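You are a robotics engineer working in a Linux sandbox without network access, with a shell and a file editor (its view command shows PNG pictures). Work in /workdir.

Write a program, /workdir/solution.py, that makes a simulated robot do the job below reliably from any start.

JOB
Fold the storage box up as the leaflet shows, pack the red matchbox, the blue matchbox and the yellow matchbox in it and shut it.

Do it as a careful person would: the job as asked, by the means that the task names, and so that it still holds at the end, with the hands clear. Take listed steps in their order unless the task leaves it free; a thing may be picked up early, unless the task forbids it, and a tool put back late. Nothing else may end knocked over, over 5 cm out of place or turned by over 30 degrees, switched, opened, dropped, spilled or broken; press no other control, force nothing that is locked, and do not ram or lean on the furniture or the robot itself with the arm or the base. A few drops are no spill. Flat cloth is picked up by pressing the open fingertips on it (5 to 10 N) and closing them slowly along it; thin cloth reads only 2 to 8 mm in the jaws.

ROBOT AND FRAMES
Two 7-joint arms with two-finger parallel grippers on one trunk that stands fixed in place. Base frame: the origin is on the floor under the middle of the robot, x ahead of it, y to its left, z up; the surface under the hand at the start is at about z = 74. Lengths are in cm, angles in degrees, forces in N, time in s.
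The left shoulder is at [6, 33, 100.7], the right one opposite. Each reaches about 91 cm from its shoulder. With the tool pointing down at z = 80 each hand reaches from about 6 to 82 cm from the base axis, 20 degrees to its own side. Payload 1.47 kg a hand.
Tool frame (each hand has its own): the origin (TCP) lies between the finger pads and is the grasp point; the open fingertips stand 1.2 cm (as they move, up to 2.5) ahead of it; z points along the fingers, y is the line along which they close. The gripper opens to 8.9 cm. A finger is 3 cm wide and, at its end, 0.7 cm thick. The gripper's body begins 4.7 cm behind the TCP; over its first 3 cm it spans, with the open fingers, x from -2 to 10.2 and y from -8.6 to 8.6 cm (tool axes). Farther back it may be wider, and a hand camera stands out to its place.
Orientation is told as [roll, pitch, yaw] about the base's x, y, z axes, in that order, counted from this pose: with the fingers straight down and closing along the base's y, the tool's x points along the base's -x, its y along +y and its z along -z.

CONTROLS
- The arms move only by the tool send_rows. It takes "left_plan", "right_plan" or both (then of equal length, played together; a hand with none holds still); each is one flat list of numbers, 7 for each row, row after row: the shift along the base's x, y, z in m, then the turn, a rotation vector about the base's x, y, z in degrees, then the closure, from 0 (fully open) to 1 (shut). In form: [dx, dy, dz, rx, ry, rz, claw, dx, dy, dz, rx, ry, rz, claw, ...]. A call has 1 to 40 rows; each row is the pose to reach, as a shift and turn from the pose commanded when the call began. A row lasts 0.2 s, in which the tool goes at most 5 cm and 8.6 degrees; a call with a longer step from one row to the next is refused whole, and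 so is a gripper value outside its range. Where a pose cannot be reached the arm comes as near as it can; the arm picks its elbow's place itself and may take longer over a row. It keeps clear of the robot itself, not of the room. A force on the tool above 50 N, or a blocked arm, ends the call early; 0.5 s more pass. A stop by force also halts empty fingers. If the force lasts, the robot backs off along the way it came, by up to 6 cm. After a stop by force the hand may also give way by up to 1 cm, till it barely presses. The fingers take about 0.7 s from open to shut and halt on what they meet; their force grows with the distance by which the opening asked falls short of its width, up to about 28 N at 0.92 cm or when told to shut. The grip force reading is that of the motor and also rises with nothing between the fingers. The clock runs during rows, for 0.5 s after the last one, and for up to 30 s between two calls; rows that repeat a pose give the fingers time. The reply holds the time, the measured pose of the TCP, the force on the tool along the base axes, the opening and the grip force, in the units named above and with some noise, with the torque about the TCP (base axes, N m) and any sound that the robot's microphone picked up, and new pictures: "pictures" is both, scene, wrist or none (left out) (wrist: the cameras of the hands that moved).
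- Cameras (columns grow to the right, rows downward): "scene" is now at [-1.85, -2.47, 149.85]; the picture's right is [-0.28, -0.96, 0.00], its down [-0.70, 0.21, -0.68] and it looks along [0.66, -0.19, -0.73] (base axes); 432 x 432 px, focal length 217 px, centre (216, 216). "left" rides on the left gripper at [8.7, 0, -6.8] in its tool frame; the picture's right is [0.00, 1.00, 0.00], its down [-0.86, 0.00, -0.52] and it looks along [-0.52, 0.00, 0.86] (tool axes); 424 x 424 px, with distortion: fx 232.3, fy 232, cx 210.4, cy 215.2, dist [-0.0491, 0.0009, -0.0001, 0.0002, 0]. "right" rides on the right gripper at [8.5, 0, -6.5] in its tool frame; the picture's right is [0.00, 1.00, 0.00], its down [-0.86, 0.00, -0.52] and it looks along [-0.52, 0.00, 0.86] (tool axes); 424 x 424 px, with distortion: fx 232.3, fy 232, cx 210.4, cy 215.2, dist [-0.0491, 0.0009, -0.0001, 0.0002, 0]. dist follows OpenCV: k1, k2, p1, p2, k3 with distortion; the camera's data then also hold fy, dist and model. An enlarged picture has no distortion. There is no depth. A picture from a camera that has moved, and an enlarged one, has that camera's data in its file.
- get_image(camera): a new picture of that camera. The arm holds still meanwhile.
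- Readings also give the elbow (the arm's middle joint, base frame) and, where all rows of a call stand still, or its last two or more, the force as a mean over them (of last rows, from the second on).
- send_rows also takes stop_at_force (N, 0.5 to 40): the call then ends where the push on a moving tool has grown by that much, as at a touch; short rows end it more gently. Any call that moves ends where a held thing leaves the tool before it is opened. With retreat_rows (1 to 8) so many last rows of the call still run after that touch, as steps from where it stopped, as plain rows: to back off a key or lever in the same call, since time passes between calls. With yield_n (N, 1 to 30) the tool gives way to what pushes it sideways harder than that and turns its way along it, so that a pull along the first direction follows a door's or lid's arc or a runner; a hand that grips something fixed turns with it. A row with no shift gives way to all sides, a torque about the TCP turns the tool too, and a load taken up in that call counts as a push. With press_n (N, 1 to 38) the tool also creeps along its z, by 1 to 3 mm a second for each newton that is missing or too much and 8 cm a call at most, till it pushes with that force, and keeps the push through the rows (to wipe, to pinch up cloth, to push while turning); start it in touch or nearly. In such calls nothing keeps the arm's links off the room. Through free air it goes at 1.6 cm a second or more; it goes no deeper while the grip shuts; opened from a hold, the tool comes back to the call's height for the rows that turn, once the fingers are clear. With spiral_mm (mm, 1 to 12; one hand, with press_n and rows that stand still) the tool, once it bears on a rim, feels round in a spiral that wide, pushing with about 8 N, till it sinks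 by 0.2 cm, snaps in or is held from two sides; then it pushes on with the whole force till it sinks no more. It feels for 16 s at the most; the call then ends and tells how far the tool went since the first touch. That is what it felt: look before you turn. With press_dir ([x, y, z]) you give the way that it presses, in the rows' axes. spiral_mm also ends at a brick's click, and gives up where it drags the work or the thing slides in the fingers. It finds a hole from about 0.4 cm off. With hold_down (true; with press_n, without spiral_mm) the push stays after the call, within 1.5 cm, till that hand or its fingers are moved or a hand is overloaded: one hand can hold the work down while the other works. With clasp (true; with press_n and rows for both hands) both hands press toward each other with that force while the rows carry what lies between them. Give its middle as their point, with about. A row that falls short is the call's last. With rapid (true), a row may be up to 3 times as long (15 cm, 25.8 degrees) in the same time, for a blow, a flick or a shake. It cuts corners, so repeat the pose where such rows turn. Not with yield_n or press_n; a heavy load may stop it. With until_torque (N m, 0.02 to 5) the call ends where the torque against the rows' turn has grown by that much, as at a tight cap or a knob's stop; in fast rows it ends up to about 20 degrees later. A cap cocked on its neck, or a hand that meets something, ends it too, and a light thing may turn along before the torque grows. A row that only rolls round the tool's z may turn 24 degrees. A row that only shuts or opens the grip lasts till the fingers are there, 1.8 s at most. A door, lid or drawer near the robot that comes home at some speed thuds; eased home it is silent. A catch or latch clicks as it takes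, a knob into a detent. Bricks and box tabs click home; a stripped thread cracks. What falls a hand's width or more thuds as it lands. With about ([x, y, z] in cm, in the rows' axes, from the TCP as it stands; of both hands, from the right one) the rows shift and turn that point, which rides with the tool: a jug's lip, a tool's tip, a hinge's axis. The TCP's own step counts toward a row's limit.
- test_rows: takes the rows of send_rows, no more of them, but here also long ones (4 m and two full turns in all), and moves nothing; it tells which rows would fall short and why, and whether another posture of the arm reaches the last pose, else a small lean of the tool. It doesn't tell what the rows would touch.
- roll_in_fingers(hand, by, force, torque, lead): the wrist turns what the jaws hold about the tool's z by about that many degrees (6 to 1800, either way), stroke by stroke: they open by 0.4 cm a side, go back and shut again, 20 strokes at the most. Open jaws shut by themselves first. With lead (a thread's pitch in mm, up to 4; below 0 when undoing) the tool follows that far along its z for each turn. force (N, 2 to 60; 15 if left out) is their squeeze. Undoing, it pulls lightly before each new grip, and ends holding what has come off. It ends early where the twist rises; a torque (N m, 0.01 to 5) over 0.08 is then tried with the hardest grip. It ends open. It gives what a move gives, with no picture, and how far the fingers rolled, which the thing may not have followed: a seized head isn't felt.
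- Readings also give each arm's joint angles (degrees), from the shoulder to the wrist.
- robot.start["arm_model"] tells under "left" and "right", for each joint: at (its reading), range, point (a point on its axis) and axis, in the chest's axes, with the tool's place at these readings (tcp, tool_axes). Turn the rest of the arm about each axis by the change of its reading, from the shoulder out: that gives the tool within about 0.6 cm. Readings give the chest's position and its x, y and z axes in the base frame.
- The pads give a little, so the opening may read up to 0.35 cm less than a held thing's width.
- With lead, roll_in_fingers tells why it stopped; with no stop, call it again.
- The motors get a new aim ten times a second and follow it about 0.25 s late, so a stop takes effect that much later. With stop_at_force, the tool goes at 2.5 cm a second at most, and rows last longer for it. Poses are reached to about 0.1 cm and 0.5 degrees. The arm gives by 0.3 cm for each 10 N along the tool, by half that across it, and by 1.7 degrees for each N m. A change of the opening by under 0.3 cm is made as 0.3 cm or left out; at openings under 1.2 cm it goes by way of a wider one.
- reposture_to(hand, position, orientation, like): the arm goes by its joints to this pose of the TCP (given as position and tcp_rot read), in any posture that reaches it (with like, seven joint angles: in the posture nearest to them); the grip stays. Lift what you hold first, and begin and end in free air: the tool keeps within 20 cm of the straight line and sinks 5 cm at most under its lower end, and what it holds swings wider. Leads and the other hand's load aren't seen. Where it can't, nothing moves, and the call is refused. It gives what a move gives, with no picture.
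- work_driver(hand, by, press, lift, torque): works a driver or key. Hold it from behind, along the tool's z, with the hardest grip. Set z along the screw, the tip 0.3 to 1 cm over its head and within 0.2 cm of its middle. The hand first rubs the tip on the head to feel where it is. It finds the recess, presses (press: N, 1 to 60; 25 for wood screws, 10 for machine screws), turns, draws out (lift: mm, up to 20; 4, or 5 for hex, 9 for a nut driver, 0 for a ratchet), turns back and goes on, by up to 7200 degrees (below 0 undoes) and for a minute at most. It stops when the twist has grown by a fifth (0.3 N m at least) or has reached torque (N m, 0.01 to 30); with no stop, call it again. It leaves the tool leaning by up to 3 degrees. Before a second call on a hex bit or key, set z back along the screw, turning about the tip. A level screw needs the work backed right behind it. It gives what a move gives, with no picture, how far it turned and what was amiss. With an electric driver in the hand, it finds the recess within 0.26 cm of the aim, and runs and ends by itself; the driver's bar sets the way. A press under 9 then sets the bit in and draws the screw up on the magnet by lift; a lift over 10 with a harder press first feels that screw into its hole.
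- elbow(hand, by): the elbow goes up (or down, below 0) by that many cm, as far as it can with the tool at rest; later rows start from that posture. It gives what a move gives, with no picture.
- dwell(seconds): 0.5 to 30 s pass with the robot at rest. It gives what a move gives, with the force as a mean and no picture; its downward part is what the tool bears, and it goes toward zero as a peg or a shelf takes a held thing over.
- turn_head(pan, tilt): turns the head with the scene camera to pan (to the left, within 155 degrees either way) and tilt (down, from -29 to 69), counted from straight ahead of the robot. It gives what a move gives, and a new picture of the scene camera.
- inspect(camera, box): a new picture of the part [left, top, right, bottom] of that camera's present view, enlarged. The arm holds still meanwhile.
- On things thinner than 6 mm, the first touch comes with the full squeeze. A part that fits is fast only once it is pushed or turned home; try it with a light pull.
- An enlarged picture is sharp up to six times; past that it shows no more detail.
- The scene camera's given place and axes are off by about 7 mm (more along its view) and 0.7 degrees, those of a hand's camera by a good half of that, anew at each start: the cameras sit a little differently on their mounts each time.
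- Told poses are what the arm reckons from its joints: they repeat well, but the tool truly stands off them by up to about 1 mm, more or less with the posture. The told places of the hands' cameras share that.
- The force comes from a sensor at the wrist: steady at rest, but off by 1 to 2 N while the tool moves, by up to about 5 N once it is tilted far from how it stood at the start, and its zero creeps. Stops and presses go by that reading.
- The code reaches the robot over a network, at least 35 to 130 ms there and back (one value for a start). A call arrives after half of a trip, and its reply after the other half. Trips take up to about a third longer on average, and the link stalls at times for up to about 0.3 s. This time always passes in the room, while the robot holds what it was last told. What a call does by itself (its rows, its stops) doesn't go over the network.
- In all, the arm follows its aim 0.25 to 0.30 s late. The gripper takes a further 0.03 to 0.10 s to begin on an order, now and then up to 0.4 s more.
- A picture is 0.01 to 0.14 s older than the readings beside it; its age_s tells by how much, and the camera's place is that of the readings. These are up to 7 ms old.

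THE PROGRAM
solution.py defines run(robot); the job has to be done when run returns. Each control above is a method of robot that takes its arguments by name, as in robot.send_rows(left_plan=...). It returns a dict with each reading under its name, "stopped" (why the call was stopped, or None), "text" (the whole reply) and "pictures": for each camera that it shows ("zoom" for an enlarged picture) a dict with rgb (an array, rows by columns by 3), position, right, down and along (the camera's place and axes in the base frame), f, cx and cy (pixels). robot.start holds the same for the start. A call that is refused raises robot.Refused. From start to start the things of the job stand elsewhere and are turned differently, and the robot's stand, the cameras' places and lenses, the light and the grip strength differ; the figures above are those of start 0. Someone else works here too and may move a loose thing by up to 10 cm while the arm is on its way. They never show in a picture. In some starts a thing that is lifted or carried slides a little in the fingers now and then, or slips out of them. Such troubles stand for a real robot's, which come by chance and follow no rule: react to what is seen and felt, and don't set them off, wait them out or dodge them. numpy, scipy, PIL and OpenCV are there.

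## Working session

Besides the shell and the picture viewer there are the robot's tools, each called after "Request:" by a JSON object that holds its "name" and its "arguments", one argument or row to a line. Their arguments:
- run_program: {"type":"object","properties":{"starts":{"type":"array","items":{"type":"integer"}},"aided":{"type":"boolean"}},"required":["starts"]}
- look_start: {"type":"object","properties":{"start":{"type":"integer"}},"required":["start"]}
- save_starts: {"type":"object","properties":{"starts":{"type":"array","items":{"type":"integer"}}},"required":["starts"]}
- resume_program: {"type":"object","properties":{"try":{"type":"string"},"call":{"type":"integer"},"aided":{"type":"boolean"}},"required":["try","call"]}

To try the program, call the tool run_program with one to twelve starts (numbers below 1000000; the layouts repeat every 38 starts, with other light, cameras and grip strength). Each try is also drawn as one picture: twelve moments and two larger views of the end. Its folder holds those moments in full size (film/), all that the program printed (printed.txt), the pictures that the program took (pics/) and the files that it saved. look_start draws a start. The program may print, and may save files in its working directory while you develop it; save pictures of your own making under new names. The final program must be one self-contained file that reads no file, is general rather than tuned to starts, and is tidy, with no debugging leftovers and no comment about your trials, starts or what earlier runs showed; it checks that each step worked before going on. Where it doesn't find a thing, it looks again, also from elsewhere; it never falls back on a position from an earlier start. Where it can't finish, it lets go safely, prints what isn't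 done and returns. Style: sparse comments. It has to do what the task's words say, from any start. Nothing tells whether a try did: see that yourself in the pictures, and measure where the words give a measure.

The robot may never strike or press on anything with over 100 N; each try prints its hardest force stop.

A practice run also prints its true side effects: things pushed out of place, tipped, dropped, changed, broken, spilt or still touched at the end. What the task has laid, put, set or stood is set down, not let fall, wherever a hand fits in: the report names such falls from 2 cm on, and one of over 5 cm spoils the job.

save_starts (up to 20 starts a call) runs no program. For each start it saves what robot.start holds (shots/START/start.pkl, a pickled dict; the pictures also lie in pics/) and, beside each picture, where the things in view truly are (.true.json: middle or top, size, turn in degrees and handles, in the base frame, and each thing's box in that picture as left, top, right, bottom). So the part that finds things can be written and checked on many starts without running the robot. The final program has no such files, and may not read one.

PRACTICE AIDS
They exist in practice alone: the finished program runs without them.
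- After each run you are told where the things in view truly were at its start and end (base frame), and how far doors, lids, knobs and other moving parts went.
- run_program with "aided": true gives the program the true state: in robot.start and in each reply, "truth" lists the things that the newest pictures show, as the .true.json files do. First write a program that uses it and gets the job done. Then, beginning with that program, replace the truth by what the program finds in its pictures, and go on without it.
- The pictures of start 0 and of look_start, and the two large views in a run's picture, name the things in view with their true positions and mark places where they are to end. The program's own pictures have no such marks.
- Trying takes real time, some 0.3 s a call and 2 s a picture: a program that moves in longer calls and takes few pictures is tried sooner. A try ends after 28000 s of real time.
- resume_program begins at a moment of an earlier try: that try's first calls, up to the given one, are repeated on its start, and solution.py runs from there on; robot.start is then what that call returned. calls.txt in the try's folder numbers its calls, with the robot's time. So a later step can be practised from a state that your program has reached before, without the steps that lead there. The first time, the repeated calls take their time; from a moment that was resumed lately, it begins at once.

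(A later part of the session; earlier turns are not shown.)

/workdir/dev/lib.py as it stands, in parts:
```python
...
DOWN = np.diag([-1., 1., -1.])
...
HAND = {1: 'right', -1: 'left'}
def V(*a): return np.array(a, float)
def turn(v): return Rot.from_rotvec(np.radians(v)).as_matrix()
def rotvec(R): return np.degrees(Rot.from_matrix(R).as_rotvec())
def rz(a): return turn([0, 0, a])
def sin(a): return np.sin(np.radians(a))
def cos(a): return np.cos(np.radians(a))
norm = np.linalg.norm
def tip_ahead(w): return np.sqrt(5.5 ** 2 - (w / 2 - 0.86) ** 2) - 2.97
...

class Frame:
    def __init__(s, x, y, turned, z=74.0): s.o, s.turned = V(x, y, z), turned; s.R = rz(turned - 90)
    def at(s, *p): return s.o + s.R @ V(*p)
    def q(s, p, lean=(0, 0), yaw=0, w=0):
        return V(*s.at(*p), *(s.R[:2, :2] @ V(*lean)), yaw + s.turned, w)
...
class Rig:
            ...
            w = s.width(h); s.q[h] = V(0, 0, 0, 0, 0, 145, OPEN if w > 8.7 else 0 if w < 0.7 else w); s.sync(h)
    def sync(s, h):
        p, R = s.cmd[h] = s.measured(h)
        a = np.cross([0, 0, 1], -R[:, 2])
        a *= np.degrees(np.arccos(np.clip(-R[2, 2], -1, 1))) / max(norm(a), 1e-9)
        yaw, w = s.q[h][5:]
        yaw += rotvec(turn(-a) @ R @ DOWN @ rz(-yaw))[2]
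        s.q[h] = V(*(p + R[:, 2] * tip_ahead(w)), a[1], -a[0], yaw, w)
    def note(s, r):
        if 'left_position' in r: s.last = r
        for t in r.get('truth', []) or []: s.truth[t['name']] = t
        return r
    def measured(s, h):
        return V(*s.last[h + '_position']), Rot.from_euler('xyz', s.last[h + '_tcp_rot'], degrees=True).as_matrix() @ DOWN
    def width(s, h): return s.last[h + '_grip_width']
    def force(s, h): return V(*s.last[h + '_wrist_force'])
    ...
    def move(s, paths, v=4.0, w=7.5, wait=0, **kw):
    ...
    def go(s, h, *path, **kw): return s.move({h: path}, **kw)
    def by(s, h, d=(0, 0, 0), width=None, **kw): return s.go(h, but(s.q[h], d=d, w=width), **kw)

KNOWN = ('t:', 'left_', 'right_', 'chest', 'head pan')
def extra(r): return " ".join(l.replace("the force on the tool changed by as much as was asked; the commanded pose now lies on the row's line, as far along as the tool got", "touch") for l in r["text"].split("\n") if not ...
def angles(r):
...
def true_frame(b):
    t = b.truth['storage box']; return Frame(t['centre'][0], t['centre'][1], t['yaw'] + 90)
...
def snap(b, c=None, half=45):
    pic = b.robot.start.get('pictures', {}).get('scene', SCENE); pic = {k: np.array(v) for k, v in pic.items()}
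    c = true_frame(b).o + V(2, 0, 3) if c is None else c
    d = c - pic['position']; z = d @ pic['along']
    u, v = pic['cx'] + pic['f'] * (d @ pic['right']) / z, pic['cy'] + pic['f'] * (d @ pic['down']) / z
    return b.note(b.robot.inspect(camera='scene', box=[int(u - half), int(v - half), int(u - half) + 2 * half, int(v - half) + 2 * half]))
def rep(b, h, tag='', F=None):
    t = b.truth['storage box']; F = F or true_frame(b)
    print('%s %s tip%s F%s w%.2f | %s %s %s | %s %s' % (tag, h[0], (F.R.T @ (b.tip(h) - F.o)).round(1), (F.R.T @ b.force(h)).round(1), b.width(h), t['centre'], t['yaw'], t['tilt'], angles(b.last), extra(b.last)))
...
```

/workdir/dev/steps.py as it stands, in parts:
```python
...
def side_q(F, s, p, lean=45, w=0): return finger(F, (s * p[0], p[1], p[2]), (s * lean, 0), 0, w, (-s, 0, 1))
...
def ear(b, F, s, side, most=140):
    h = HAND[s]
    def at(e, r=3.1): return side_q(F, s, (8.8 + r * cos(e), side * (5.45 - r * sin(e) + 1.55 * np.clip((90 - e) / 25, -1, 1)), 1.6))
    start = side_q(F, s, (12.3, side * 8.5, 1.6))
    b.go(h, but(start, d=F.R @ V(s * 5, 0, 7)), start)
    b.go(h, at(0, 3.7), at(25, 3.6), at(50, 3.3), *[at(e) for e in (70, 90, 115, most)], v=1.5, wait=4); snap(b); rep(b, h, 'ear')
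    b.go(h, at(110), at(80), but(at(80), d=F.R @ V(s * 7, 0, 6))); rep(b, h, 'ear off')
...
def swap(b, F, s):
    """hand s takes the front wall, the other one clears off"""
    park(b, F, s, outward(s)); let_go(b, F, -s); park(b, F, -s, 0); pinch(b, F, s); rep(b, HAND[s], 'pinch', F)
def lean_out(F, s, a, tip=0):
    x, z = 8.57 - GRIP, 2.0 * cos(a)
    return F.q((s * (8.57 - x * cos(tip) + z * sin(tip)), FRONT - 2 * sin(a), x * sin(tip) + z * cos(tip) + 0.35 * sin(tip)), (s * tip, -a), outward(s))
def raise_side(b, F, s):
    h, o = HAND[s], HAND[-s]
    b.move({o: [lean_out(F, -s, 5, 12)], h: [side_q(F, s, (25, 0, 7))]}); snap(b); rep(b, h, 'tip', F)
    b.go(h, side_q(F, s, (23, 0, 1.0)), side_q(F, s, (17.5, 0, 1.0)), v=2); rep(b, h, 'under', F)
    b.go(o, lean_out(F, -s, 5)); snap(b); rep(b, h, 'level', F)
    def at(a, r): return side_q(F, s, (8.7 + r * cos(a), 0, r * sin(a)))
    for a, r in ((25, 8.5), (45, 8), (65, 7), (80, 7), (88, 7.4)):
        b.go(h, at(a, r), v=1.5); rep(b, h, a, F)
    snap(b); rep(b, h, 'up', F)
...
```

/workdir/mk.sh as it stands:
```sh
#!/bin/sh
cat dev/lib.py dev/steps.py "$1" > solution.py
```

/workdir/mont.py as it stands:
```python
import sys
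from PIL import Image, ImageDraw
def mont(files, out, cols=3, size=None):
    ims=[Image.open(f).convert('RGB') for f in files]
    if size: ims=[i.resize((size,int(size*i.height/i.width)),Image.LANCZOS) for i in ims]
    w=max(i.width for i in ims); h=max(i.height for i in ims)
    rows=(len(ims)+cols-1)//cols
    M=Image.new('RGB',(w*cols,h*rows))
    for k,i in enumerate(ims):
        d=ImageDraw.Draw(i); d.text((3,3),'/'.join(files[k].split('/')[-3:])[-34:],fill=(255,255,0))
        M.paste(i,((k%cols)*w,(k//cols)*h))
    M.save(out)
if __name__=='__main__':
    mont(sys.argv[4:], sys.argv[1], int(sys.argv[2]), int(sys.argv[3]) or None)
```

```bash
cd /workdir && cut -c1-170 runs/027_start0/printed.txt | head -20; python3 mont.py tmp/m.png 4 380 $(ls runs/027_start0/pics/*zoom.png | tail -10 | head -8)
```

```text
nudge r tip[6.5 6.8 4.2] F[0.7 0.8 0.3] w0.00 | [43.1, -26.1, 74.2] -93.0 1 | BW=92 FW=91 L=6 RBE=83 RFE=86 RLW=13 
off r tip[16.   8.9  8. ] F[-0.4  0.5  0.1] w0.00 | [43.1, -26.1, 74.1] -93.0 0 | BW=88 FW=90 L=1 LBE=-7 RBE=83 RFE=86 RLW=13 
tip r tip[24.9 -0.1  7. ] F[-0.3  0.2  0.1] w0.00 | [43.1, -26.1, 76.1] -93.0 9 | BW=87 FW=85 L=1 LBE=-7 LLW=-1 LOW=2 LWT=6 RFE=86 
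under r tip[17.5 -0.   1. ] F[0.8 0.5 0. ] w0.00 | [43.1, -26.0, 76.0] -93.0 9 | BW=87 FW=85 LBE=-7 LOW=2 LWT=6 RBE=83 RFE=86 
level r tip[17.5 -0.   1. ] F[ 0.1  0.5 -0.4] w0.00 | [43.2, -26.3, 74.3] -93.0 1 | BW=86 FW=85 LOW=1 LWT=1 RBE=83 RFE=86 RIW=8 RLW=13 ROW=15 RWT=9 
25 r tip[16.4 -0.   3.6] F[ 0.3  0.8 -0.3] w0.00 | [43.1, -26.3, 74.3] -93.0 1 | BW=86 FW=85 LOW=1 LWT=1 RBE=83 RFE=86 RIW=8 RLW=13 ROW=30 RWT=8 
45 r tip[14.3 -0.   5.6] F[0.3 0.8 0. ] w0.00 | [43.1, -26.3, 74.3] -93.0 1 | BW=86 FW=85 LOW=1 LWT=1 RBE=84 RFE=86 RIW=6 RLW=13 ROW=51 RWT=7 
65 r tip[11.7  0.   6.4] F[0.3 0.4 0.2] w0.00 | [43.2, -26.3, 74.3] -93.0 1 | BW=84 FW=85 LOW=1 LWT=1 RBE=86 RFE=87 RIW=4 RLW=13 ROW=71 RWT=5 
80 r tip[9.9 0.  6.9] F[0.4 0.5 0.3] w0.00 | [43.2, -26.3, 74.3] -93.0 1 | BW=84 FW=85 LOW=1 LWT=1 RBE=89 RFE=89 RIW=4 RLW=13 ROW=84 RWT=4 
88 r tip[ 9.  -0.1  7.3] F[ 0.7  0.6 -0.6] w0.00 | [43.2, -26.3, 74.3] -93.0 1 | BW=84 FW=85 L=1 LOW=1 RBE=90 RFE=90 RIW=4 RLW=13 ROW=90 RWT=6 
up r tip[ 9.  -0.1  7.3] F[ 0.7  0.6 -0.6] w0.00 | [43.2, -26.3, 74.3] -93.0 1 | BW=84 FW=85 L=1 LOW=1 RBE=90 RFE=90 RIW=4 RLW=13 ROW=90 RWT=6 
45 r tip[ 7.3 -0.   7. ] F[2.3 0.6 1.1] w0.00 | [43.1, -26.3, 74.2] -93.0 1 | BW=84 FW=85 L=1 LOW=1 RBE=110 RFE=113 RIW=12 RLW=13 ROW=92 RWT=33 
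65 r tip[ 6.9 -0.   6.6] F[2.4 0.5 2.4] w0.00 | [43.1, -26.3, 74.2] -93.0 1 | BW=84 FW=85 L=1 LOW=1 RBE=110 RFE=113 RIW=11 RLW=13 ROW=92 RWT=57 
65 r tip[8.6 0.  4.9] F[ 1.5 -0.1  3.9] w5.29 | [43.2, -26.3, 74.2] -93.0 1 | BW=84 FW=85 L=1 LOW=1 RBE=84 RFE=86 RIW=3 RLW=13 ROW=60 RWT=100 
90 r tip[6.9 0.  4.1] F[ 3.9 -1.5 10.3] w5.99 | [43.1, -26.3, 74.2] -93.0 1 | BW=85 FW=85 L=1 LOW=1 RBE=119 RFE=119 RIW=14 RLW=13 ROW=71 RWT=92 
110 r tip[6.7 0.  4. ] F[-0.7 -4.2 22.3] w5.52 | [43.1, -26.3, 74.1] -93.0 0 | BW=86 FW=86 L=-10 LOW=1 RBE=124 RFE=125 RIW=57 RLW=34 ROW=75 RWT=54 
130 r tip[6.7 0.  4.1] F[ -7.1 -12.3  42.9] w5.15 | [43.2, -26.3, 74.1] -92.0 0 | BW=87 FW=87 L=-14 LOW=1 RBE=128 RFE=129 RIW=87 RLW=62 ROW=79 RWT=24 
  STOP stops so far: 1, the hardest at 57 N stopped in row 3 (right hand): the force on the tool passed its limit at 57 N (the readings are from after the stop); the comm
150 r tip[6.4 0.2 4.4] F[-4.8 -3.1 14.9] w4.09 | [43.2, -26.3, 74.1] -93.0 0 | BW=86 FW=86 L=-2 LOW=1 LWT=1 RBE=88 RFE=126 RIW=72 RLW=63 ROW=77 stops so far: 1, the harde
  STOP stops so far: 2, the hardest at 68 N stopped in row 3 (right hand): the force on the tool passed its limit at 68 N (the readings are from after the stop); the comm
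```

View /workdir/tmp/m.png

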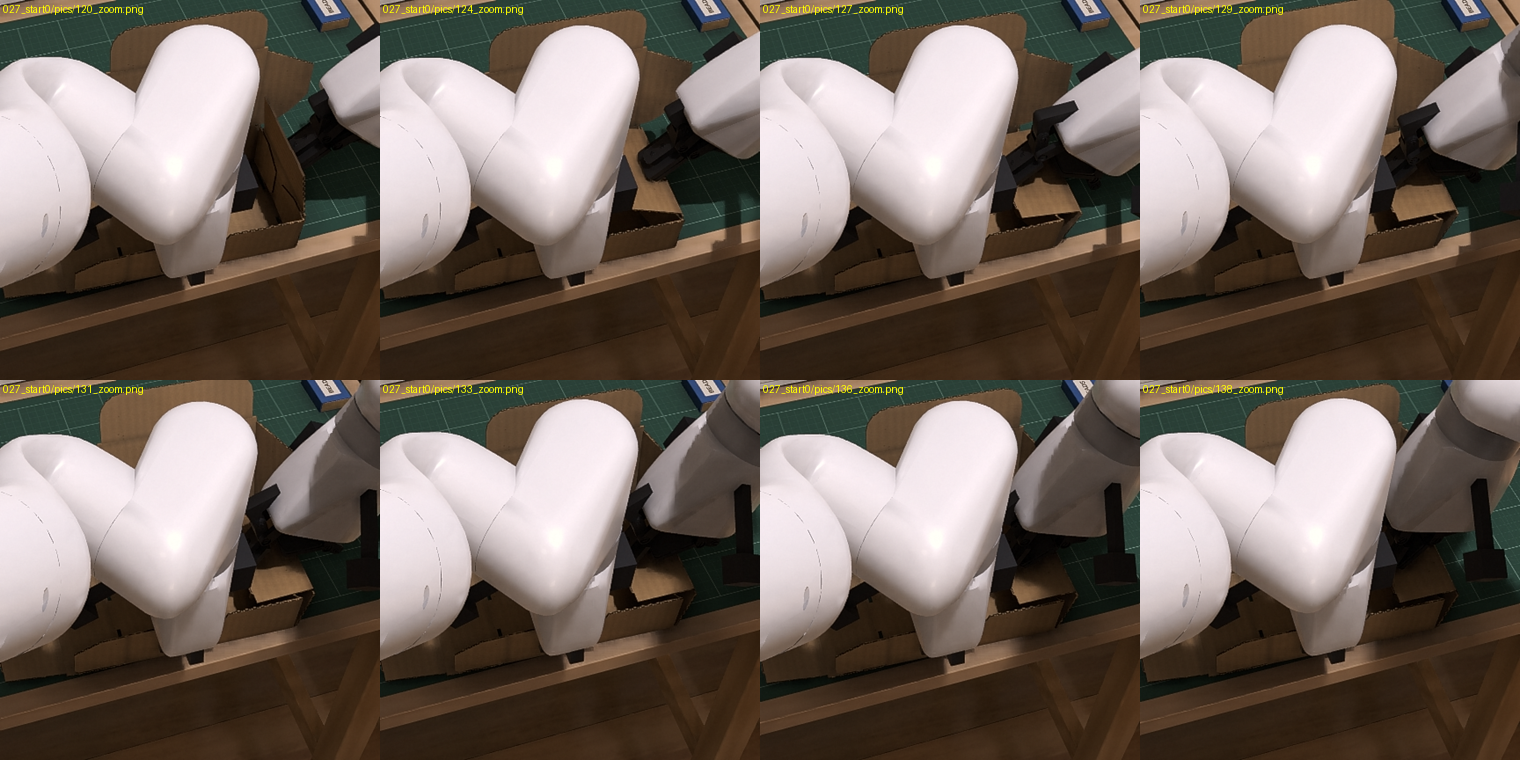

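```bash
cd /workdir && python3 - <<'EOF'
s=open('dev/lib.py').read()
s=s.replace('''    def sync(s, h):
        p, R = s.cmd[h] = s.measured(h)
        a = np.cross([0, 0, 1], -R[:, 2])
        a *= np.degrees(np.arccos(np.clip(-R[2, 2], -1, 1))) / max(norm(a), 1e-9)
        yaw, w = s.q[h][5:]
        yaw += rotvec(turn(-a) @ R @ DOWN @ rz(-yaw))[2]
        s.q[h] = V(*(p + R[:, 2] * tip_ahead(w)), a[1], -a[0], yaw, w)
''','''    def sync(s, h):
        p, R = s.cmd[h] = s.measured(h)
        yaw, w = s.q[h][5:]
        s.q[h] = pose_of(p + R[:, 2] * tip_ahead(w), R, yaw, w)
''')
s=s.replace('''class Frame:''','''def pose_of(tip, R, yaw, w):
    a = np.cross([0, 0, 1], -R[:, 2])
    a *= np.degrees(np.arccos(np.clip(-R[2, 2], -1, 1))) / max(norm(a), 1e-9)
    return V(*tip, a[1], -a[0], yaw + rotvec(turn(-a) @ R @ DOWN @ rz(-yaw))[2], w)

class Frame:''')
open('dev/lib.py','w').write(s)
s=open('dev/steps.py').read()
s=s[:s.index("def raise_side")]+'''def side_v(F, s, x, z, lean, w, y=-0.4, back=8):
    R = F.R @ turn([0, s * lean, 0]) @ turn([back, 0, 0]) @ rz(-90) @ rz(90) @ rz(0) @ DOWN
    R = F.R @ turn([0, s * lean, 0]) @ turn([back, 0, 0]) @ rz(90) @ DOWN
    return pose_of(F.at(s * (x + w / 2 * cos(lean)), y, z - w / 2 * sin(lean)), R, F.turned, w)
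def raise_side(b, F, s):
    h, o = HAND[s], HAND[-s]
    b.move({o: [lean_out(F, -s, 3, 12)], h: [side_q(F, s, (25, 0, 7))]})
    b.go(h, side_q(F, s, (23, 0, 1.0)), side_q(F, s, (17.5, 0, 1.0)), v=2)
    b.go(o, lean_out(F, -s, 2)); snap(b); rep(b, h, 'level', F)
    def at(a, r, w=0): return side_v(F, s, 8.9 + r * cos(a), r * sin(a), 45, w)
    b.go(h, at(25, 8.5), at(45, 8.2), at(65, 8), at(78, 8.2, 4.2), v=1.5); snap(b); rep(b, h, 'up', F)
def nudge(b, F, s):
    h = HAND[s]
    b.go(h, side_q(F, s, (16, 11, 8)), side_q(F, s, (6.5, 11, 4.2)))
    b.go(h, side_q(F, s, (6.5, 6.75, 4.2)), v=1.5, wait=5); snap(b); rep(b, h, 'nudge', F)
    b.go(h, side_q(F, s, (6.5, 9, 4.2)), side_q(F, s, (16, 9, 8))); snap(b); rep(b, h, 'off', F)
def vee(F, s, t):
    r = 2.75 - 0.4 * min(t / 100, 1)
    x0, r = (8.57, r) if t <= 90 else (8.1, r - 0.47)
    off = 0.1 + 0.59 * sin(max(45 - t, 0))
    x, z = x0 - r * sin(t) + off * cos(t), 5.45 + r * cos(t) + off * sin(t)
    lean = min(45, (180 - t) / 2)
    return side_v(F, s, x, z + 0.2, lean, 4.1 if t < 90 else (8.72 - x) / cos(lean))
def roll_side(b, F, s):
    h = HAND[s]
    b.go(h, vee(F, s, 0), v=0.7)
    for t in (30, 60, 80, 95, 110, 130, 150, 165, 180):
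        b.go(h, vee(F, s, t - 10), vee(F, s, t), v=0.6, w=4, wait=2); snap(b); rep(b, h, t, F)
        if norm(b.force(h)) > 25: return
    b.by(h, width=0, wait=5); snap(b); rep(b, h, 'pinch', F)
    b.by(h, width=2.5, wait=3); b.by(h, (0, 0, 7)); snap(b); rep(b, h, 'open', F)
'''
s=s.replace('''    R = F.R @ turn([0, s * lean, 0]) @ turn([back, 0, 0]) @ rz(-90) @ rz(90) @ rz(0) @ DOWN\n''','')
open('dev/steps.py','w').write(s)
EOF
cat > dev/e17.py <<'EOF'
def run(robot):
    b = Rig(robot); F = Frame(43.1, -26.1, -3)
    b.q['left'][5:] = 270, 0; b.sync('left'); b.q['right'][5:] = 0, 0; b.sync('right')
    nudge(b, F, 1)
    raise_side(b, F, 1)
    t = true_frame(b); F = Frame(43.1, t.o[1], -3); print(F.o)
    roll_side(b, F, 1)
EOF
./mk.sh dev/e17.py; python3 -c "
from solution import *
F=Frame(43,-26,0)
print(side_v(F,1,9,5,45,0), side_q(F,1,(9,0,5)), side_v(F,-1,9,5,45,4), side_q(F,-1,(9,0,5),45,4))"
```

```text
[ 42.6  -35.    79.    -8.88 -44.68  -3.32   0.  ] [ 43. -35.  79.   0. -45.   0.   0.] [ 42.6  -15.59  77.59  -8.88  44.68   3.32   4.  ] [ 43.   -15.59  77.59  -0.    45.     0.     4.  ]
```

Request:
{"name": "resume_program", "arguments": {
  "try": "026_start0",
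  "call": 80,
  "aided": true
}}

```text
start 0: the program ran to its end; ended at 188 s after 35 calls; force stops 0; side effects: keepsake front is still touched; picture: runs/028_start0/film.png
truly, at the start (base frame, cm): storage box middle [48.3, -33.9, 74.1], turned -85.0 degrees; red matchbox middle [58.5, -11.3, 74.8], turned -7.0 degrees; storage box inside top [48.7, -33.9, 74.2], turned -85.0 degrees; blue matchbox middle [66.4, -51.8, 74.8], turned -1.0 degrees; yellow matchbox middle [74.0, -3.6, 74.8], turned -108.0 degrees; short paste brush middle [59.4, 1.5, 83.6], turned -90.0 degrees; yellow little drawer middle [51.0, 10.5, 79.2], turned 0.0 degrees; glue pot middle [58.5, 1.5, 77.3], turned -90.0 degrees; red little drawer middle [64.5, 10.0, 79.2], turned -86.0 degrees; storage box right wall top middle [49.5, -48.1, 74.1], turned to 0.0 degrees (shut 90.0, open 0.0); storage box right front ear middle [41.4, -45.2, 74.1], turned to -0.0 degrees (shut 90.0, open 0.0); storage box right inner wall middle [49.8, -51.0, 74.1], turned to 0.0 degrees (shut 90.0, open 0.0); storage box right outer wall middle [49.3, -45.2, 74.1], turned to -0.0 degrees (shut 90.0, open 0.0); storage box right back ear middle [57.1, -43.9, 74.1], turned to 0.0 degrees (shut 90.0, open 0.0); storage box front wall middle [40.3, -34.6, 74.1], turned to 0.0 degrees (shut 90.0, open 0.0); storage box left inner wall middle [46.9, -16.9, 74.1], turned to 0.0 degrees (shut 90.0, open 0.0)
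truly, at the end (base frame, cm): storage box middle [43.1, -26.2, 74.2], turned -93.0 degrees; storage box inside top [43.5, -26.3, 74.3], turned -93.0 degrees; blue matchbox middle [66.4, -51.8, 74.8], turned -1.0 degrees; yellow matchbox middle [74.0, -3.6, 74.8], turned -108.0 degrees; storage box front wall middle [37.7, -26.0, 76.8], turned to 87.8 degrees (shut 90.0, open 0.0); storage box right lid wing middle [48.2, -36.3, 84.9], turned to 12.8 degrees (shut 90.0, open 0.0); storage box left front ear middle [38.2, -15.3, 76.8], turned to 0.5 degrees (shut 90.0, open 0.0); storage box right inner wall middle [42.7, -35.9, 80.3], turned to 32.1 degrees (shut 90.0, open 0.0); storage box right wall top middle [42.6, -38.1, 78.5], turned to 60.5 degrees (shut 90.0, open 0.0); storage box left outer wall middle [43.6, -14.9, 74.3], turned to 0.7 degrees (shut 90.0, open 0.0); storage box right front ear middle [39.6, -34.6, 76.7], turned to 86.2 degrees (shut 90.0, open 0.0); storage box lid middle [49.1, -26.6, 84.8], turned to 1.1 degrees (shut 90.0, open 0.0); storage box right back ear middle [45.9, -35.0, 76.8], turned to 84.3 degrees (shut 90.0, open 0.0); storage box right outer wall middle [42.6, -36.5, 76.2], turned to 51.7 degrees (shut 90.0, open 0.0); storage box back wall middle [48.6, -26.5, 76.9], turned to 86.1 degrees (shut 90.0, open 0.0); storage box tuck flap middle [49.4, -26.7, 92.4], turned to 0.5 degrees (shut 90.0, open 0.0)
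truly, parts that move: storage box right wall top turns from 90 (shut) to 0 (open) degrees: 0 at the start, 0 to 103.6 on the way, 60.5 at the end; storage box right front ear turns from 90 (shut) to 0 (open) degrees: -0 at the start, -0 to 90.1 on the way, 86.2 at the end; storage box right inner wall turns from 90 (shut) to 0 (open) degrees: 0 at the start, 0 to 59.5 on the way, 32.1 at the end; storage box right outer wall turns from 90 (shut) to 0 (open) degrees: -0 at the start, -0 to 90.5 on the way, 51.7 at the end; storage box right back ear turns from 90 (shut) to 0 (open) degrees: 0 at the start, 0 to 90.3 on the way, 84.3 at the end; storage box front wall turns from 90 (shut) to 0 (open) degrees: 0 at the start, 0 to 90.6 on the way, 87.8 at the end; storage box left inner wall turns from 90 (shut) to 0 (open) degrees: 0 at the start, 0 to 0.7 on the way, 0.7 at the end; storage box left front ear turns from 90 (shut) to 0 (open) degrees: 0.2 at the start, 0.2 to 0.5 on the way, 0.5 at the end
nudge r tip[6.5 6.8 4.2] F[0.2 1.4 0.7] w0.00 | [43.1, -26.1, 74.1] -93.0 1 | BW=92 FW=91 L=6 RBE=83 RFE=86 RLW=13 
off r tip[15.9  9.   8. ] F[-0.2  0.4  0.2] w0.00 | [43.1, -26.1, 74.1] -93.0 0 | BW=88 FW=90 L=1 LBE=-7 RBE=83 RFE=86 RLW=13 
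level r tip[17.5  0.1  1. ] F[ 0.5  0.6 -0.2] w0.00 | [43.1, -26.2, 74.2] -93.0 1 | BW=86 FW=88 LBE=-7 LOW=1 LWT=1 RBE=83 RFE=86 RIW=8 RLW=13 ROW=15 RWT=9 
up r tip[12.  -0.4  6.5] F[0.3 0.6 0.1] w4.20 | [43.2, -26.2, 74.2] -93.0 1 | BW=84 FW=88 LBE=-7 LOW=1 LWT=1 RBE=88 RFE=89 RIW=4 RLW=13 ROW=80 RWT=5 
[ 43.1 -26.2  74. ]
30 r tip[ 9.  -0.4  6.6] F[ 1.  -0.1  0.5] w4.20 | [43.2, -26.2, 74.2] -93.0 1 | BW=84 FW=88 L=1 LOW=1 LWT=1 RBE=90 RFE=90 RIW=13 RLW=13 ROW=90 RWT=21 
60 r tip[ 7.9 -0.4  5.6] F[-0.1  1.2  1.6] w4.23 | [43.2, -26.2, 74.2] -93.0 1 | BW=84 FW=88 L=1 LOW=1 LWT=1 RBE=90 RFE=90 RIW=13 RLW=13 ROW=90 RWT=48 
80 r tip[ 7.6 -0.4  4.8] F[-0.2  0.5  1.6] w4.23 | [43.2, -26.2, 74.2] -93.0 1 | BW=84 FW=88 L=1 LOW=1 LWT=1 RBE=90 RFE=90 RIW=12 RLW=13 ROW=90 RWT=68 
95 r tip[ 7.5 -0.4  4.4] F[1.5 2.  1.5] w3.47 | [43.2, -26.2, 74.2] -93.0 1 | BW=84 FW=88 L=1 LOW=1 LWT=1 RBE=90 RFE=90 RIW=10 RLW=13 ROW=90 RWT=82 
110 r tip[ 7.5 -0.4  4.3] F[0.2 0.9 1.9] w2.91 | [43.2, -26.1, 74.2] -93.0 1 | BW=84 FW=88 L=1 LOW=1 LWT=1 RBE=90 RFE=90 RIW=12 RLW=13 ROW=90 RWT=93 
130 r tip[ 7.7 -0.4  4.1] F[-0.6  0.5  2.5] w2.41 | [43.2, -26.2, 74.2] -93.0 1 | BW=85 FW=88 L=1 LOW=1 LWT=1 RBE=90 RFE=90 RIW=23 RLW=13 ROW=90 RWT=100 
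150 r tip[ 7.9 -0.4  3.9] F[-0.5  0.2  3. ] w1.76 | [43.2, -26.2, 74.2] -93.0 1 | BW=86 FW=88 L=1 LOW=1 LWT=1 RBE=90 RFE=90 RIW=38 RLW=13 ROW=90 RWT=103 
165 r tip[ 8.1 -0.4  3.8] F[-0.5  0.2  3. ] w1.29 | [43.2, -26.2, 74.2] -93.0 1 | BW=86 FW=88 L=1 LOW=1 LWT=1 RBE=90 RFE=90 RIW=55 RLW=13 ROW=90 RWT=103 
180 r tip[ 8.2 -0.4  3.8] F[-4.  -0.3  4.3] w1.20 | [43.2, -26.3, 74.2] -93.0 1 | BW=86 FW=88 L=1 LOW=1 LWT=1 RBE=90 RFE=90 RIW=58 RLW=13 ROW=90 RWT=104 
pinch r tip[ 8.2 -0.4  3.8] F[-2.7  0.3  3.5] w1.15 | [43.1, -26.2, 74.2] -93.0 0 | BW=86 FW=88 L=1 LOW=1 LWT=1 RBE=90 RFE=90 RIW=60 RLW=13 ROW=90 RWT=102 
open r tip[ 8.3 -0.4 10.8] F[-0.1  0.5  0. ] w2.52 | [43.1, -26.2, 74.2] -93.0 1 | BW=86 FW=88 L=1 LOW=1 RBE=84 RFE=86 RIW=32 RLW=13 ROW=52 RWT=60
```

```bash
cd /workdir && cut -c1-60 runs/028_start0/calls.txt | sed -n 80,116p | tr '\n' ';'
cat > dev/e18.py <<'EOF'
def run(robot):
    b = Rig(robot); F = Frame(43.1, -26.2, -3); s = 1; h = 'right'
    b.q['left'][5:] = 270, 0; b.sync('left'); b.q['right'][5] = 0; b.sync('right')
    def at(t, z, lean):
        x = 8.1 - 0.1 / cos(180 - t) - (5.45 - z) * np.tan(np.radians(180 - t))
        return side_v(F, s, x, z + 0.2, lean, (8.62 - x) / cos(lean))
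    rep(b, h, 'start', F)
    for t, z, lean in ((130, 3.0, 15), (145, 2.2, 8), (155, 2.2, 5), (162, 2.3, 4), (168, 2.45, 3), (174, 2.6, 1), (180, 2.7, 0)):
        b.go(h, at(t, z, lean), v=0.4, w=4, wait=2); snap(b); rep(b, h, t, F)
    b.by(h, width=0, wait=5); snap(b); rep(b, h, 'pinch', F)
    b.by(h, (0, 0, -0.4), v=0.2, wait=3); snap(b); rep(b, h, 'down', F)
    b.by(h, width=2.5, wait=3); b.by(h, (0, 0, 7)); snap(b); rep(b, h, 'open', F)
EOF
./mk.sh dev/e18.py
```

```text
80 151.0 s inspect;81 153.0 s send_rows;82 155.3 s send_rows;83 155.3 s inspect;84 157.6 s send_rows;85 157.6 s inspect;86 159.1 s send_rows;87 161.1 s send_rows;88 162.1 s send_rows;89 162.2 s inspect;90 164.4 s send_rows;91 164.5 s inspect;92 166.5 s send_rows;93 168.1 s send_rows;94 168.2 s inspect;95 169.8 s send_rows;96 169.9 s inspect;97 171.3 s send_rows;98 171.4 s inspect;99 172.8 s send_rows;100 172.8 s inspect;101 174.5 s send_rows;102 174.6 s inspect;103 176.4 s send_rows;104 176.4 s inspect;105 178.3 s send_rows;106 178.3 s inspect;107 180.5 s send_rows;108 180.6 s inspect;109 182.5 s send_rows;110 182.5 s inspect;111 184.6 s send_rows;112 184.6 s inspect;113 186.7 s send_rows;114 187.7 s send_rows;115 187.7 s inspect;
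```

Request:
{"name": "resume_program", "arguments": {
  "try": "028_start0",
  "call": 101,
  "aided": true
}}

```text
start 0: the program ran to its end; ended at 192 s after 22 calls; force stops 0; side effects: keepsake front is still touched; picture: runs/029_start0/film.png
truly, at the start (base frame, cm): storage box middle [48.3, -33.9, 74.1], turned -85.0 degrees; red matchbox middle [58.5, -11.3, 74.8], turned -7.0 degrees; storage box inside top [48.7, -33.9, 74.2], turned -85.0 degrees; blue matchbox middle [66.4, -51.8, 74.8], turned -1.0 degrees; yellow matchbox middle [74.0, -3.6, 74.8], turned -108.0 degrees; short paste brush middle [59.4, 1.5, 83.6], turned -90.0 degrees; yellow little drawer middle [51.0, 10.5, 79.2], turned 0.0 degrees; glue pot middle [58.5, 1.5, 77.3], turned -90.0 degrees; red little drawer middle [64.5, 10.0, 79.2], turned -86.0 degrees; storage box right wall top middle [49.5, -48.1, 74.1], turned to 0.0 degrees (shut 90.0, open 0.0); storage box right front ear middle [41.4, -45.2, 74.1], turned to -0.0 degrees (shut 90.0, open 0.0); storage box right inner wall middle [49.8, -51.0, 74.1], turned to 0.0 degrees (shut 90.0, open 0.0); storage box right outer wall middle [49.3, -45.2, 74.1], turned to -0.0 degrees (shut 90.0, open 0.0); storage box right back ear middle [57.1, -43.9, 74.1], turned to 0.0 degrees (shut 90.0, open 0.0); storage box front wall middle [40.3, -34.6, 74.1], turned to 0.0 degrees (shut 90.0, open 0.0); storage box left inner wall middle [46.9, -16.9, 74.1], turned to 0.0 degrees (shut 90.0, open 0.0)
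truly, at the end (base frame, cm): storage box middle [43.1, -26.1, 74.1], turned -93.0 degrees; storage box inside top [43.5, -26.2, 74.2], turned -93.0 degrees; blue matchbox middle [66.4, -51.8, 74.8], turned -1.0 degrees; yellow matchbox middle [74.0, -3.6, 74.8], turned -108.0 degrees; storage box front wall middle [37.7, -25.9, 76.8], turned to 87.7 degrees (shut 90.0, open 0.0); storage box right wall top middle [42.7, -34.5, 79.5], turned to 79.8 degrees (shut 90.0, open 0.0); storage box right lid wing middle [48.6, -36.1, 84.9], turned to 12.8 degrees (shut 90.0, open 0.0); storage box left front ear middle [38.2, -15.2, 76.6], turned to 0.5 degrees (shut 90.0, open 0.0); storage box right inner wall middle [42.8, -34.2, 76.9], turned to 99.3 degrees (shut 90.0, open 0.0); storage box right outer wall middle [42.7, -34.7, 76.8], turned to 89.5 degrees (shut 90.0, open 0.0); storage box right front ear middle [39.6, -34.4, 76.7], turned to 89.5 degrees (shut 90.0, open 0.0); storage box right back ear middle [46.0, -34.6, 76.9], turned to 89.4 degrees (shut 90.0, open 0.0); storage box left outer wall middle [43.7, -14.9, 74.1], turned to 0.5 degrees (shut 90.0, open 0.0); storage box lid middle [49.4, -26.4, 84.7], turned to 0.7 degrees (shut 90.0, open 0.0); storage box back wall middle [48.7, -26.4, 76.8], turned to 84.5 degrees (shut 90.0, open 0.0); storage box left wall top middle [43.8, -11.9, 74.2], turned to 1.2 degrees (shut 90.0, open 0.0)
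truly, parts that move: storage box right wall top turns from 90 (shut) to 0 (open) degrees: 0 at the start, 0 to 102.2 on the way, 79.8 at the end; storage box right front ear turns from 90 (shut) to 0 (open) degrees: -0 at the start, -0 to 90.1 on the way, 89.5 at the end; storage box right inner wall turns from 90 (shut) to 0 (open) degrees: 0 at the start, 0 to 107.7 on the way, 99.3 at the end; storage box right outer wall turns from 90 (shut) to 0 (open) degrees: -0 at the start, -0 to 90.5 on the way, 89.5 at the end; storage box right back ear turns from 90 (shut) to 0 (open) degrees: 0 at the start, 0 to 90.3 on the way, 89.4 at the end; storage box front wall turns from 90 (shut) to 0 (open) degrees: 0 at the start, 0 to 91.5 on the way, 87.7 at the end; storage box left inner wall turns from 90 (shut) to 0 (open) degrees: 0 at the start, 0 to 0.7 on the way, 0.7 at the end; storage box left front ear turns from 90 (shut) to 0 (open) degrees: 0.2 at the start, 0.2 to 0.5 on the way, 0.5 at the end
start r tip[ 7.5 -0.4  4.3] F[0.2 0.9 1.9] w2.91 | [43.2, -26.1, 74.2] -93.0 1 | BW=84 FW=88 L=1 LOW=1 LWT=1 RBE=90 RFE=90 RIW=12 RLW=13 ROW=90 RWT=93 
130 r tip[ 6.8 -0.4  2.7] F[ 2.1 -0.8  2.1] w3.75 | [43.2, -26.1, 74.2] -93.0 1 | BW=85 FW=88 L=1 LOW=1 LWT=1 RBE=90 RFE=90 RIW=29 RLW=13 ROW=90 RWT=99 
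145 r tip[ 7.2 -0.3  2.2] F[1.7 0.1 2.6] w3.00 | [43.2, -26.1, 74.2] -93.0 1 | BW=86 FW=88 L=1 LOW=1 LWT=1 RBE=90 RFE=90 RIW=42 RLW=13 ROW=90 RWT=102 
155 r tip[ 7.6 -0.4  2.2] F[ 0.6  0.3 -0.7] w2.16 | [43.2, -26.1, 74.4] -93.0 2 | BW=86 FW=90 L=1 LOW=1 LWT=1 RBE=90 RFE=90 RIW=53 RLW=13 ROW=90 RWT=102 
162 r tip[ 7.8 -0.4  2.3] F[ 0.7  0.1 -2. ] w1.76 | [43.2, -26.1, 74.5] -92.0 4 | BW=86 FW=91 L=1 LOW=1 LWT=1 RBE=90 RFE=90 RIW=59 RLW=13 ROW=90 RWT=102 
168 r tip[ 8.  -0.4  2.4] F[ 0.3 -0.2 -4.3] w1.65 | [43.2, -26.2, 74.6] -93.0 4 | BW=86 FW=91 L=1 LOW=1 LWT=1 RBE=89 RFE=90 RIW=64 RLW=13 ROW=89 RWT=100 
174 r tip[ 8.1 -0.4  2.6] F[-1.6 -0.7 -3.8] w1.60 | [43.2, -26.4, 74.7] -92.0 4 | BW=86 FW=91 L=1 LOW=1 LWT=1 RBE=89 RFE=90 RIW=66 RLW=13 ROW=89 RWT=98 
  STOP stopped in row 3 (right hand): the held thing left the tool; the commanded pose is now the measured one
180 r tip[ 8.3 -0.4  2.9] F[ 0.3 -0.2 -1.2] w0.64 | [43.1, -26.2, 74.5] -93.0 4 | BW=86 FW=92 L=1 LOW=1 LWT=1 RBE=90 RFE=90 RIW=108 RLW=13 ROW=90 RWT=73 
pinch r tip[ 8.4 -0.4  2.9] F[0.5 0.1 0.1] w0.64 | [43.1, -26.2, 74.5] -93.0 4 | BW=86 FW=92 L=1 LOW=1 LWT=1 RBE=90 RFE=90 RIW=108 RLW=13 ROW=90 RWT=73 
down r tip[ 8.3 -0.4  2.7] F[-0.4 -1.5  7.5] w0.64 | [43.1, -26.1, 74.4] -93.0 3 | BW=86 FW=91 L=1 LOW=1 LWT=1 RBE=90 RFE=90 RIW=108 RLW=13 ROW=90 RWT=73 
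open r tip[ 8.3 -0.4  9.6] F[0.1 0.3 0.2] w2.55 | [43.1, -26.1, 74.1] -93.0 0 | BW=84 FW=88 L=1 LWT=1 RBE=89 RFE=90 RIW=99 RLW=13 ROW=90 RWT=80
```

```bash
cd /workdir && ls runs/029_start0 runs/029_start0/film; grep -ril "click\|sound" runs/029_start0 | head; python3 mont.py tmp/m.png 3 480 $(ls runs/029_start0/pics/*zoom.png | tail -3)
```

```text
runs/029_start0:
calls.txt
film
film.png
pics
printed.txt
solution.py

runs/029_start0/film:
00_151s.png
01_151s.png
02_159s.png
03_159s.png
04_168s.png
05_168s.png
06_178s.png
07_178s.png
08_188s.png
09_188s.png
10_192s.png
11_192s.png
```

View /workdir/runs/029_start0/film.png

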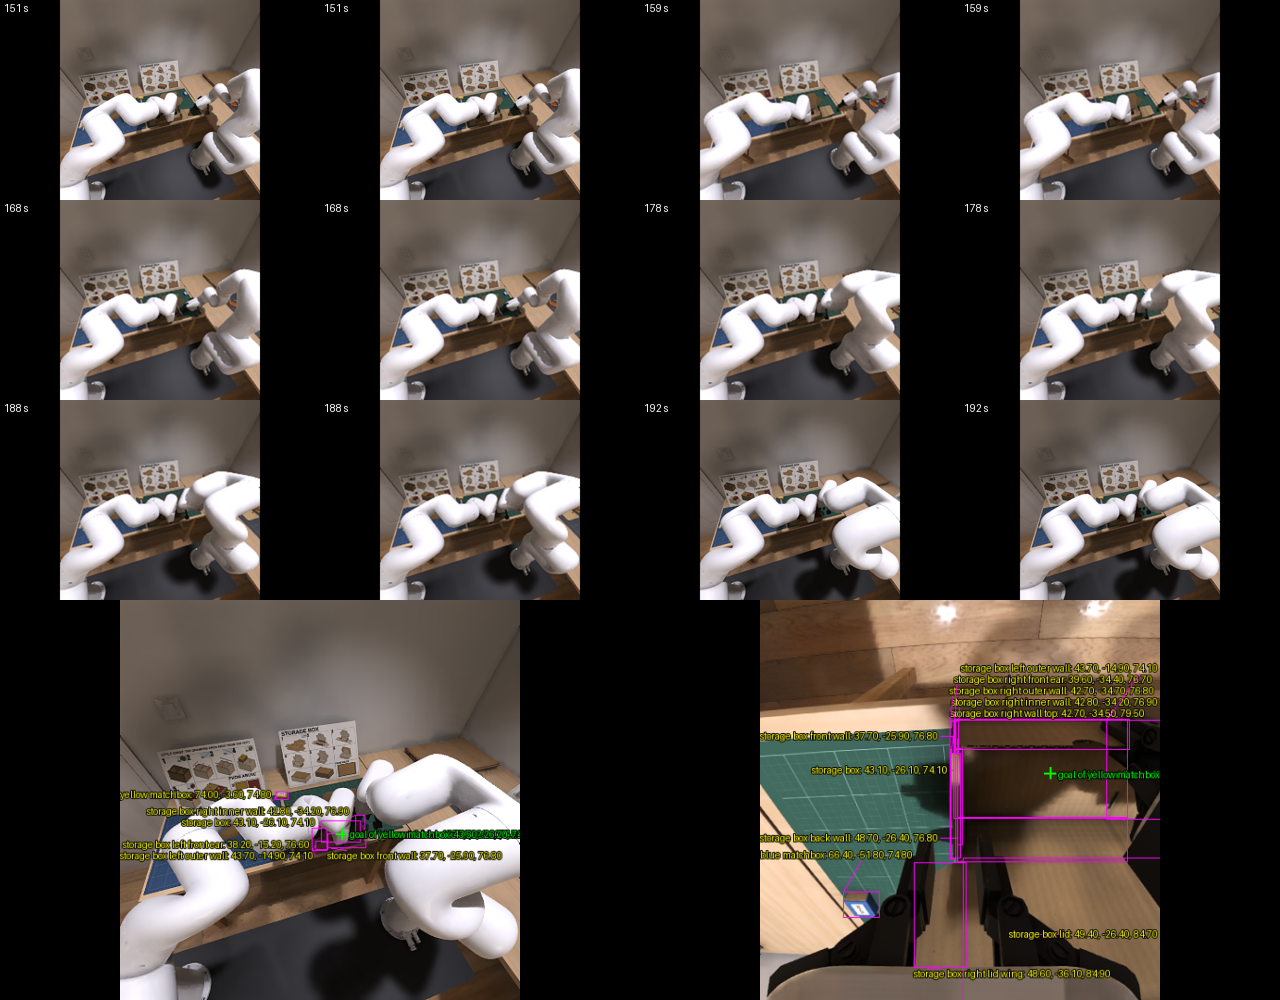

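```bash
cd /workdir && python3 - <<'EOF'
s=open('dev/lib.py').read()
s=s.replace("""        if 'left_position' in r: s.last = r
""","""        if 'left_position' in r: s.last = r
        for l in r.get('text', '').split('\\n'):
            if 'click' in l or 'sound' in l or 'thud' in l or 'heard' in l: print('  SOUND', l[:150])
""")
s=s.replace("""if not l.startswith(KNOWN) and "joints allow" not in l)[:260]""","""if not l.startswith(KNOWN) and "joints allow" not in l and "stops so far" not in l)[:160]""")
open('dev/lib.py','w').write(s)
s=open('dev/steps.py').read()
s=s[:s.index("def roll_side")]+'''def roll_side(b, F, s):
    h = HAND[s]
    def at(t, z, lean):
        x = 8.1 - 0.1 / cos(180 - t) - (5.45 - z) * np.tan(np.radians(180 - t))
        return side_v(F, s, x, z + 0.2, lean, (8.62 - x) / cos(lean))
    b.go(h, *[vee(F, s, t) for t in range(0, 111, 10)], v=0.6, w=4); snap(b); rep(b, h, 110, F)
    for t, z, lean in ((130, 3.0, 15), (145, 2.1, 8), (158, 1.8, 4), (170, 1.9, 2), (180, 2.0, 0)):
        b.go(h, at(t, z, lean), v=0.4, w=4, wait=2); snap(b); rep(b, h, t, F)
    b.by(h, width=0, wait=5); snap(b); rep(b, h, 'pinch', F)
    b.by(h, width=2.5, wait=3); b.by(h, (0, 0, 6)); snap(b); rep(b, h, 'open', F)
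def seat(b, F, s):
    h = HAND[s]
    b.go(h, side_v(F, s, 8.2, 7, 0, 0, back=5), wait=2); b.by(h, (0, 0, -2), v=0.2, stop_at_force=10); snap(b); rep(b, h, 'seat', F)
    b.by(h, (0, 0, 4)); snap(b); rep(b, h, 'off', F)
'''
open('dev/steps.py','w').write(s)
EOF
cat > dev/e19.py <<'EOF'
def run(robot):
    b = Rig(robot); F = Frame(43.1, -26.1, -3)
    b.q['left'][5:] = 270, 0; b.sync('left'); b.q['right'][5] = 0; b.sync('right')
    seat(b, F, 1)
    swap(b, F, 1)
    ear(b, F, -1, 1, 165); ear(b, F, -1, -1, 162); nudge(b, F, -1)
    raise_side(b, F, -1)
    t = true_frame(b); F = Frame(43.1, t.o[1], -3); print(F.o)
    roll_side(b, F, -1); seat(b, F, -1)
EOF
./mk.sh dev/e19.py; tail -1 runs/029_start0/calls.txt
```

```text
123 192.5 s inspect
```

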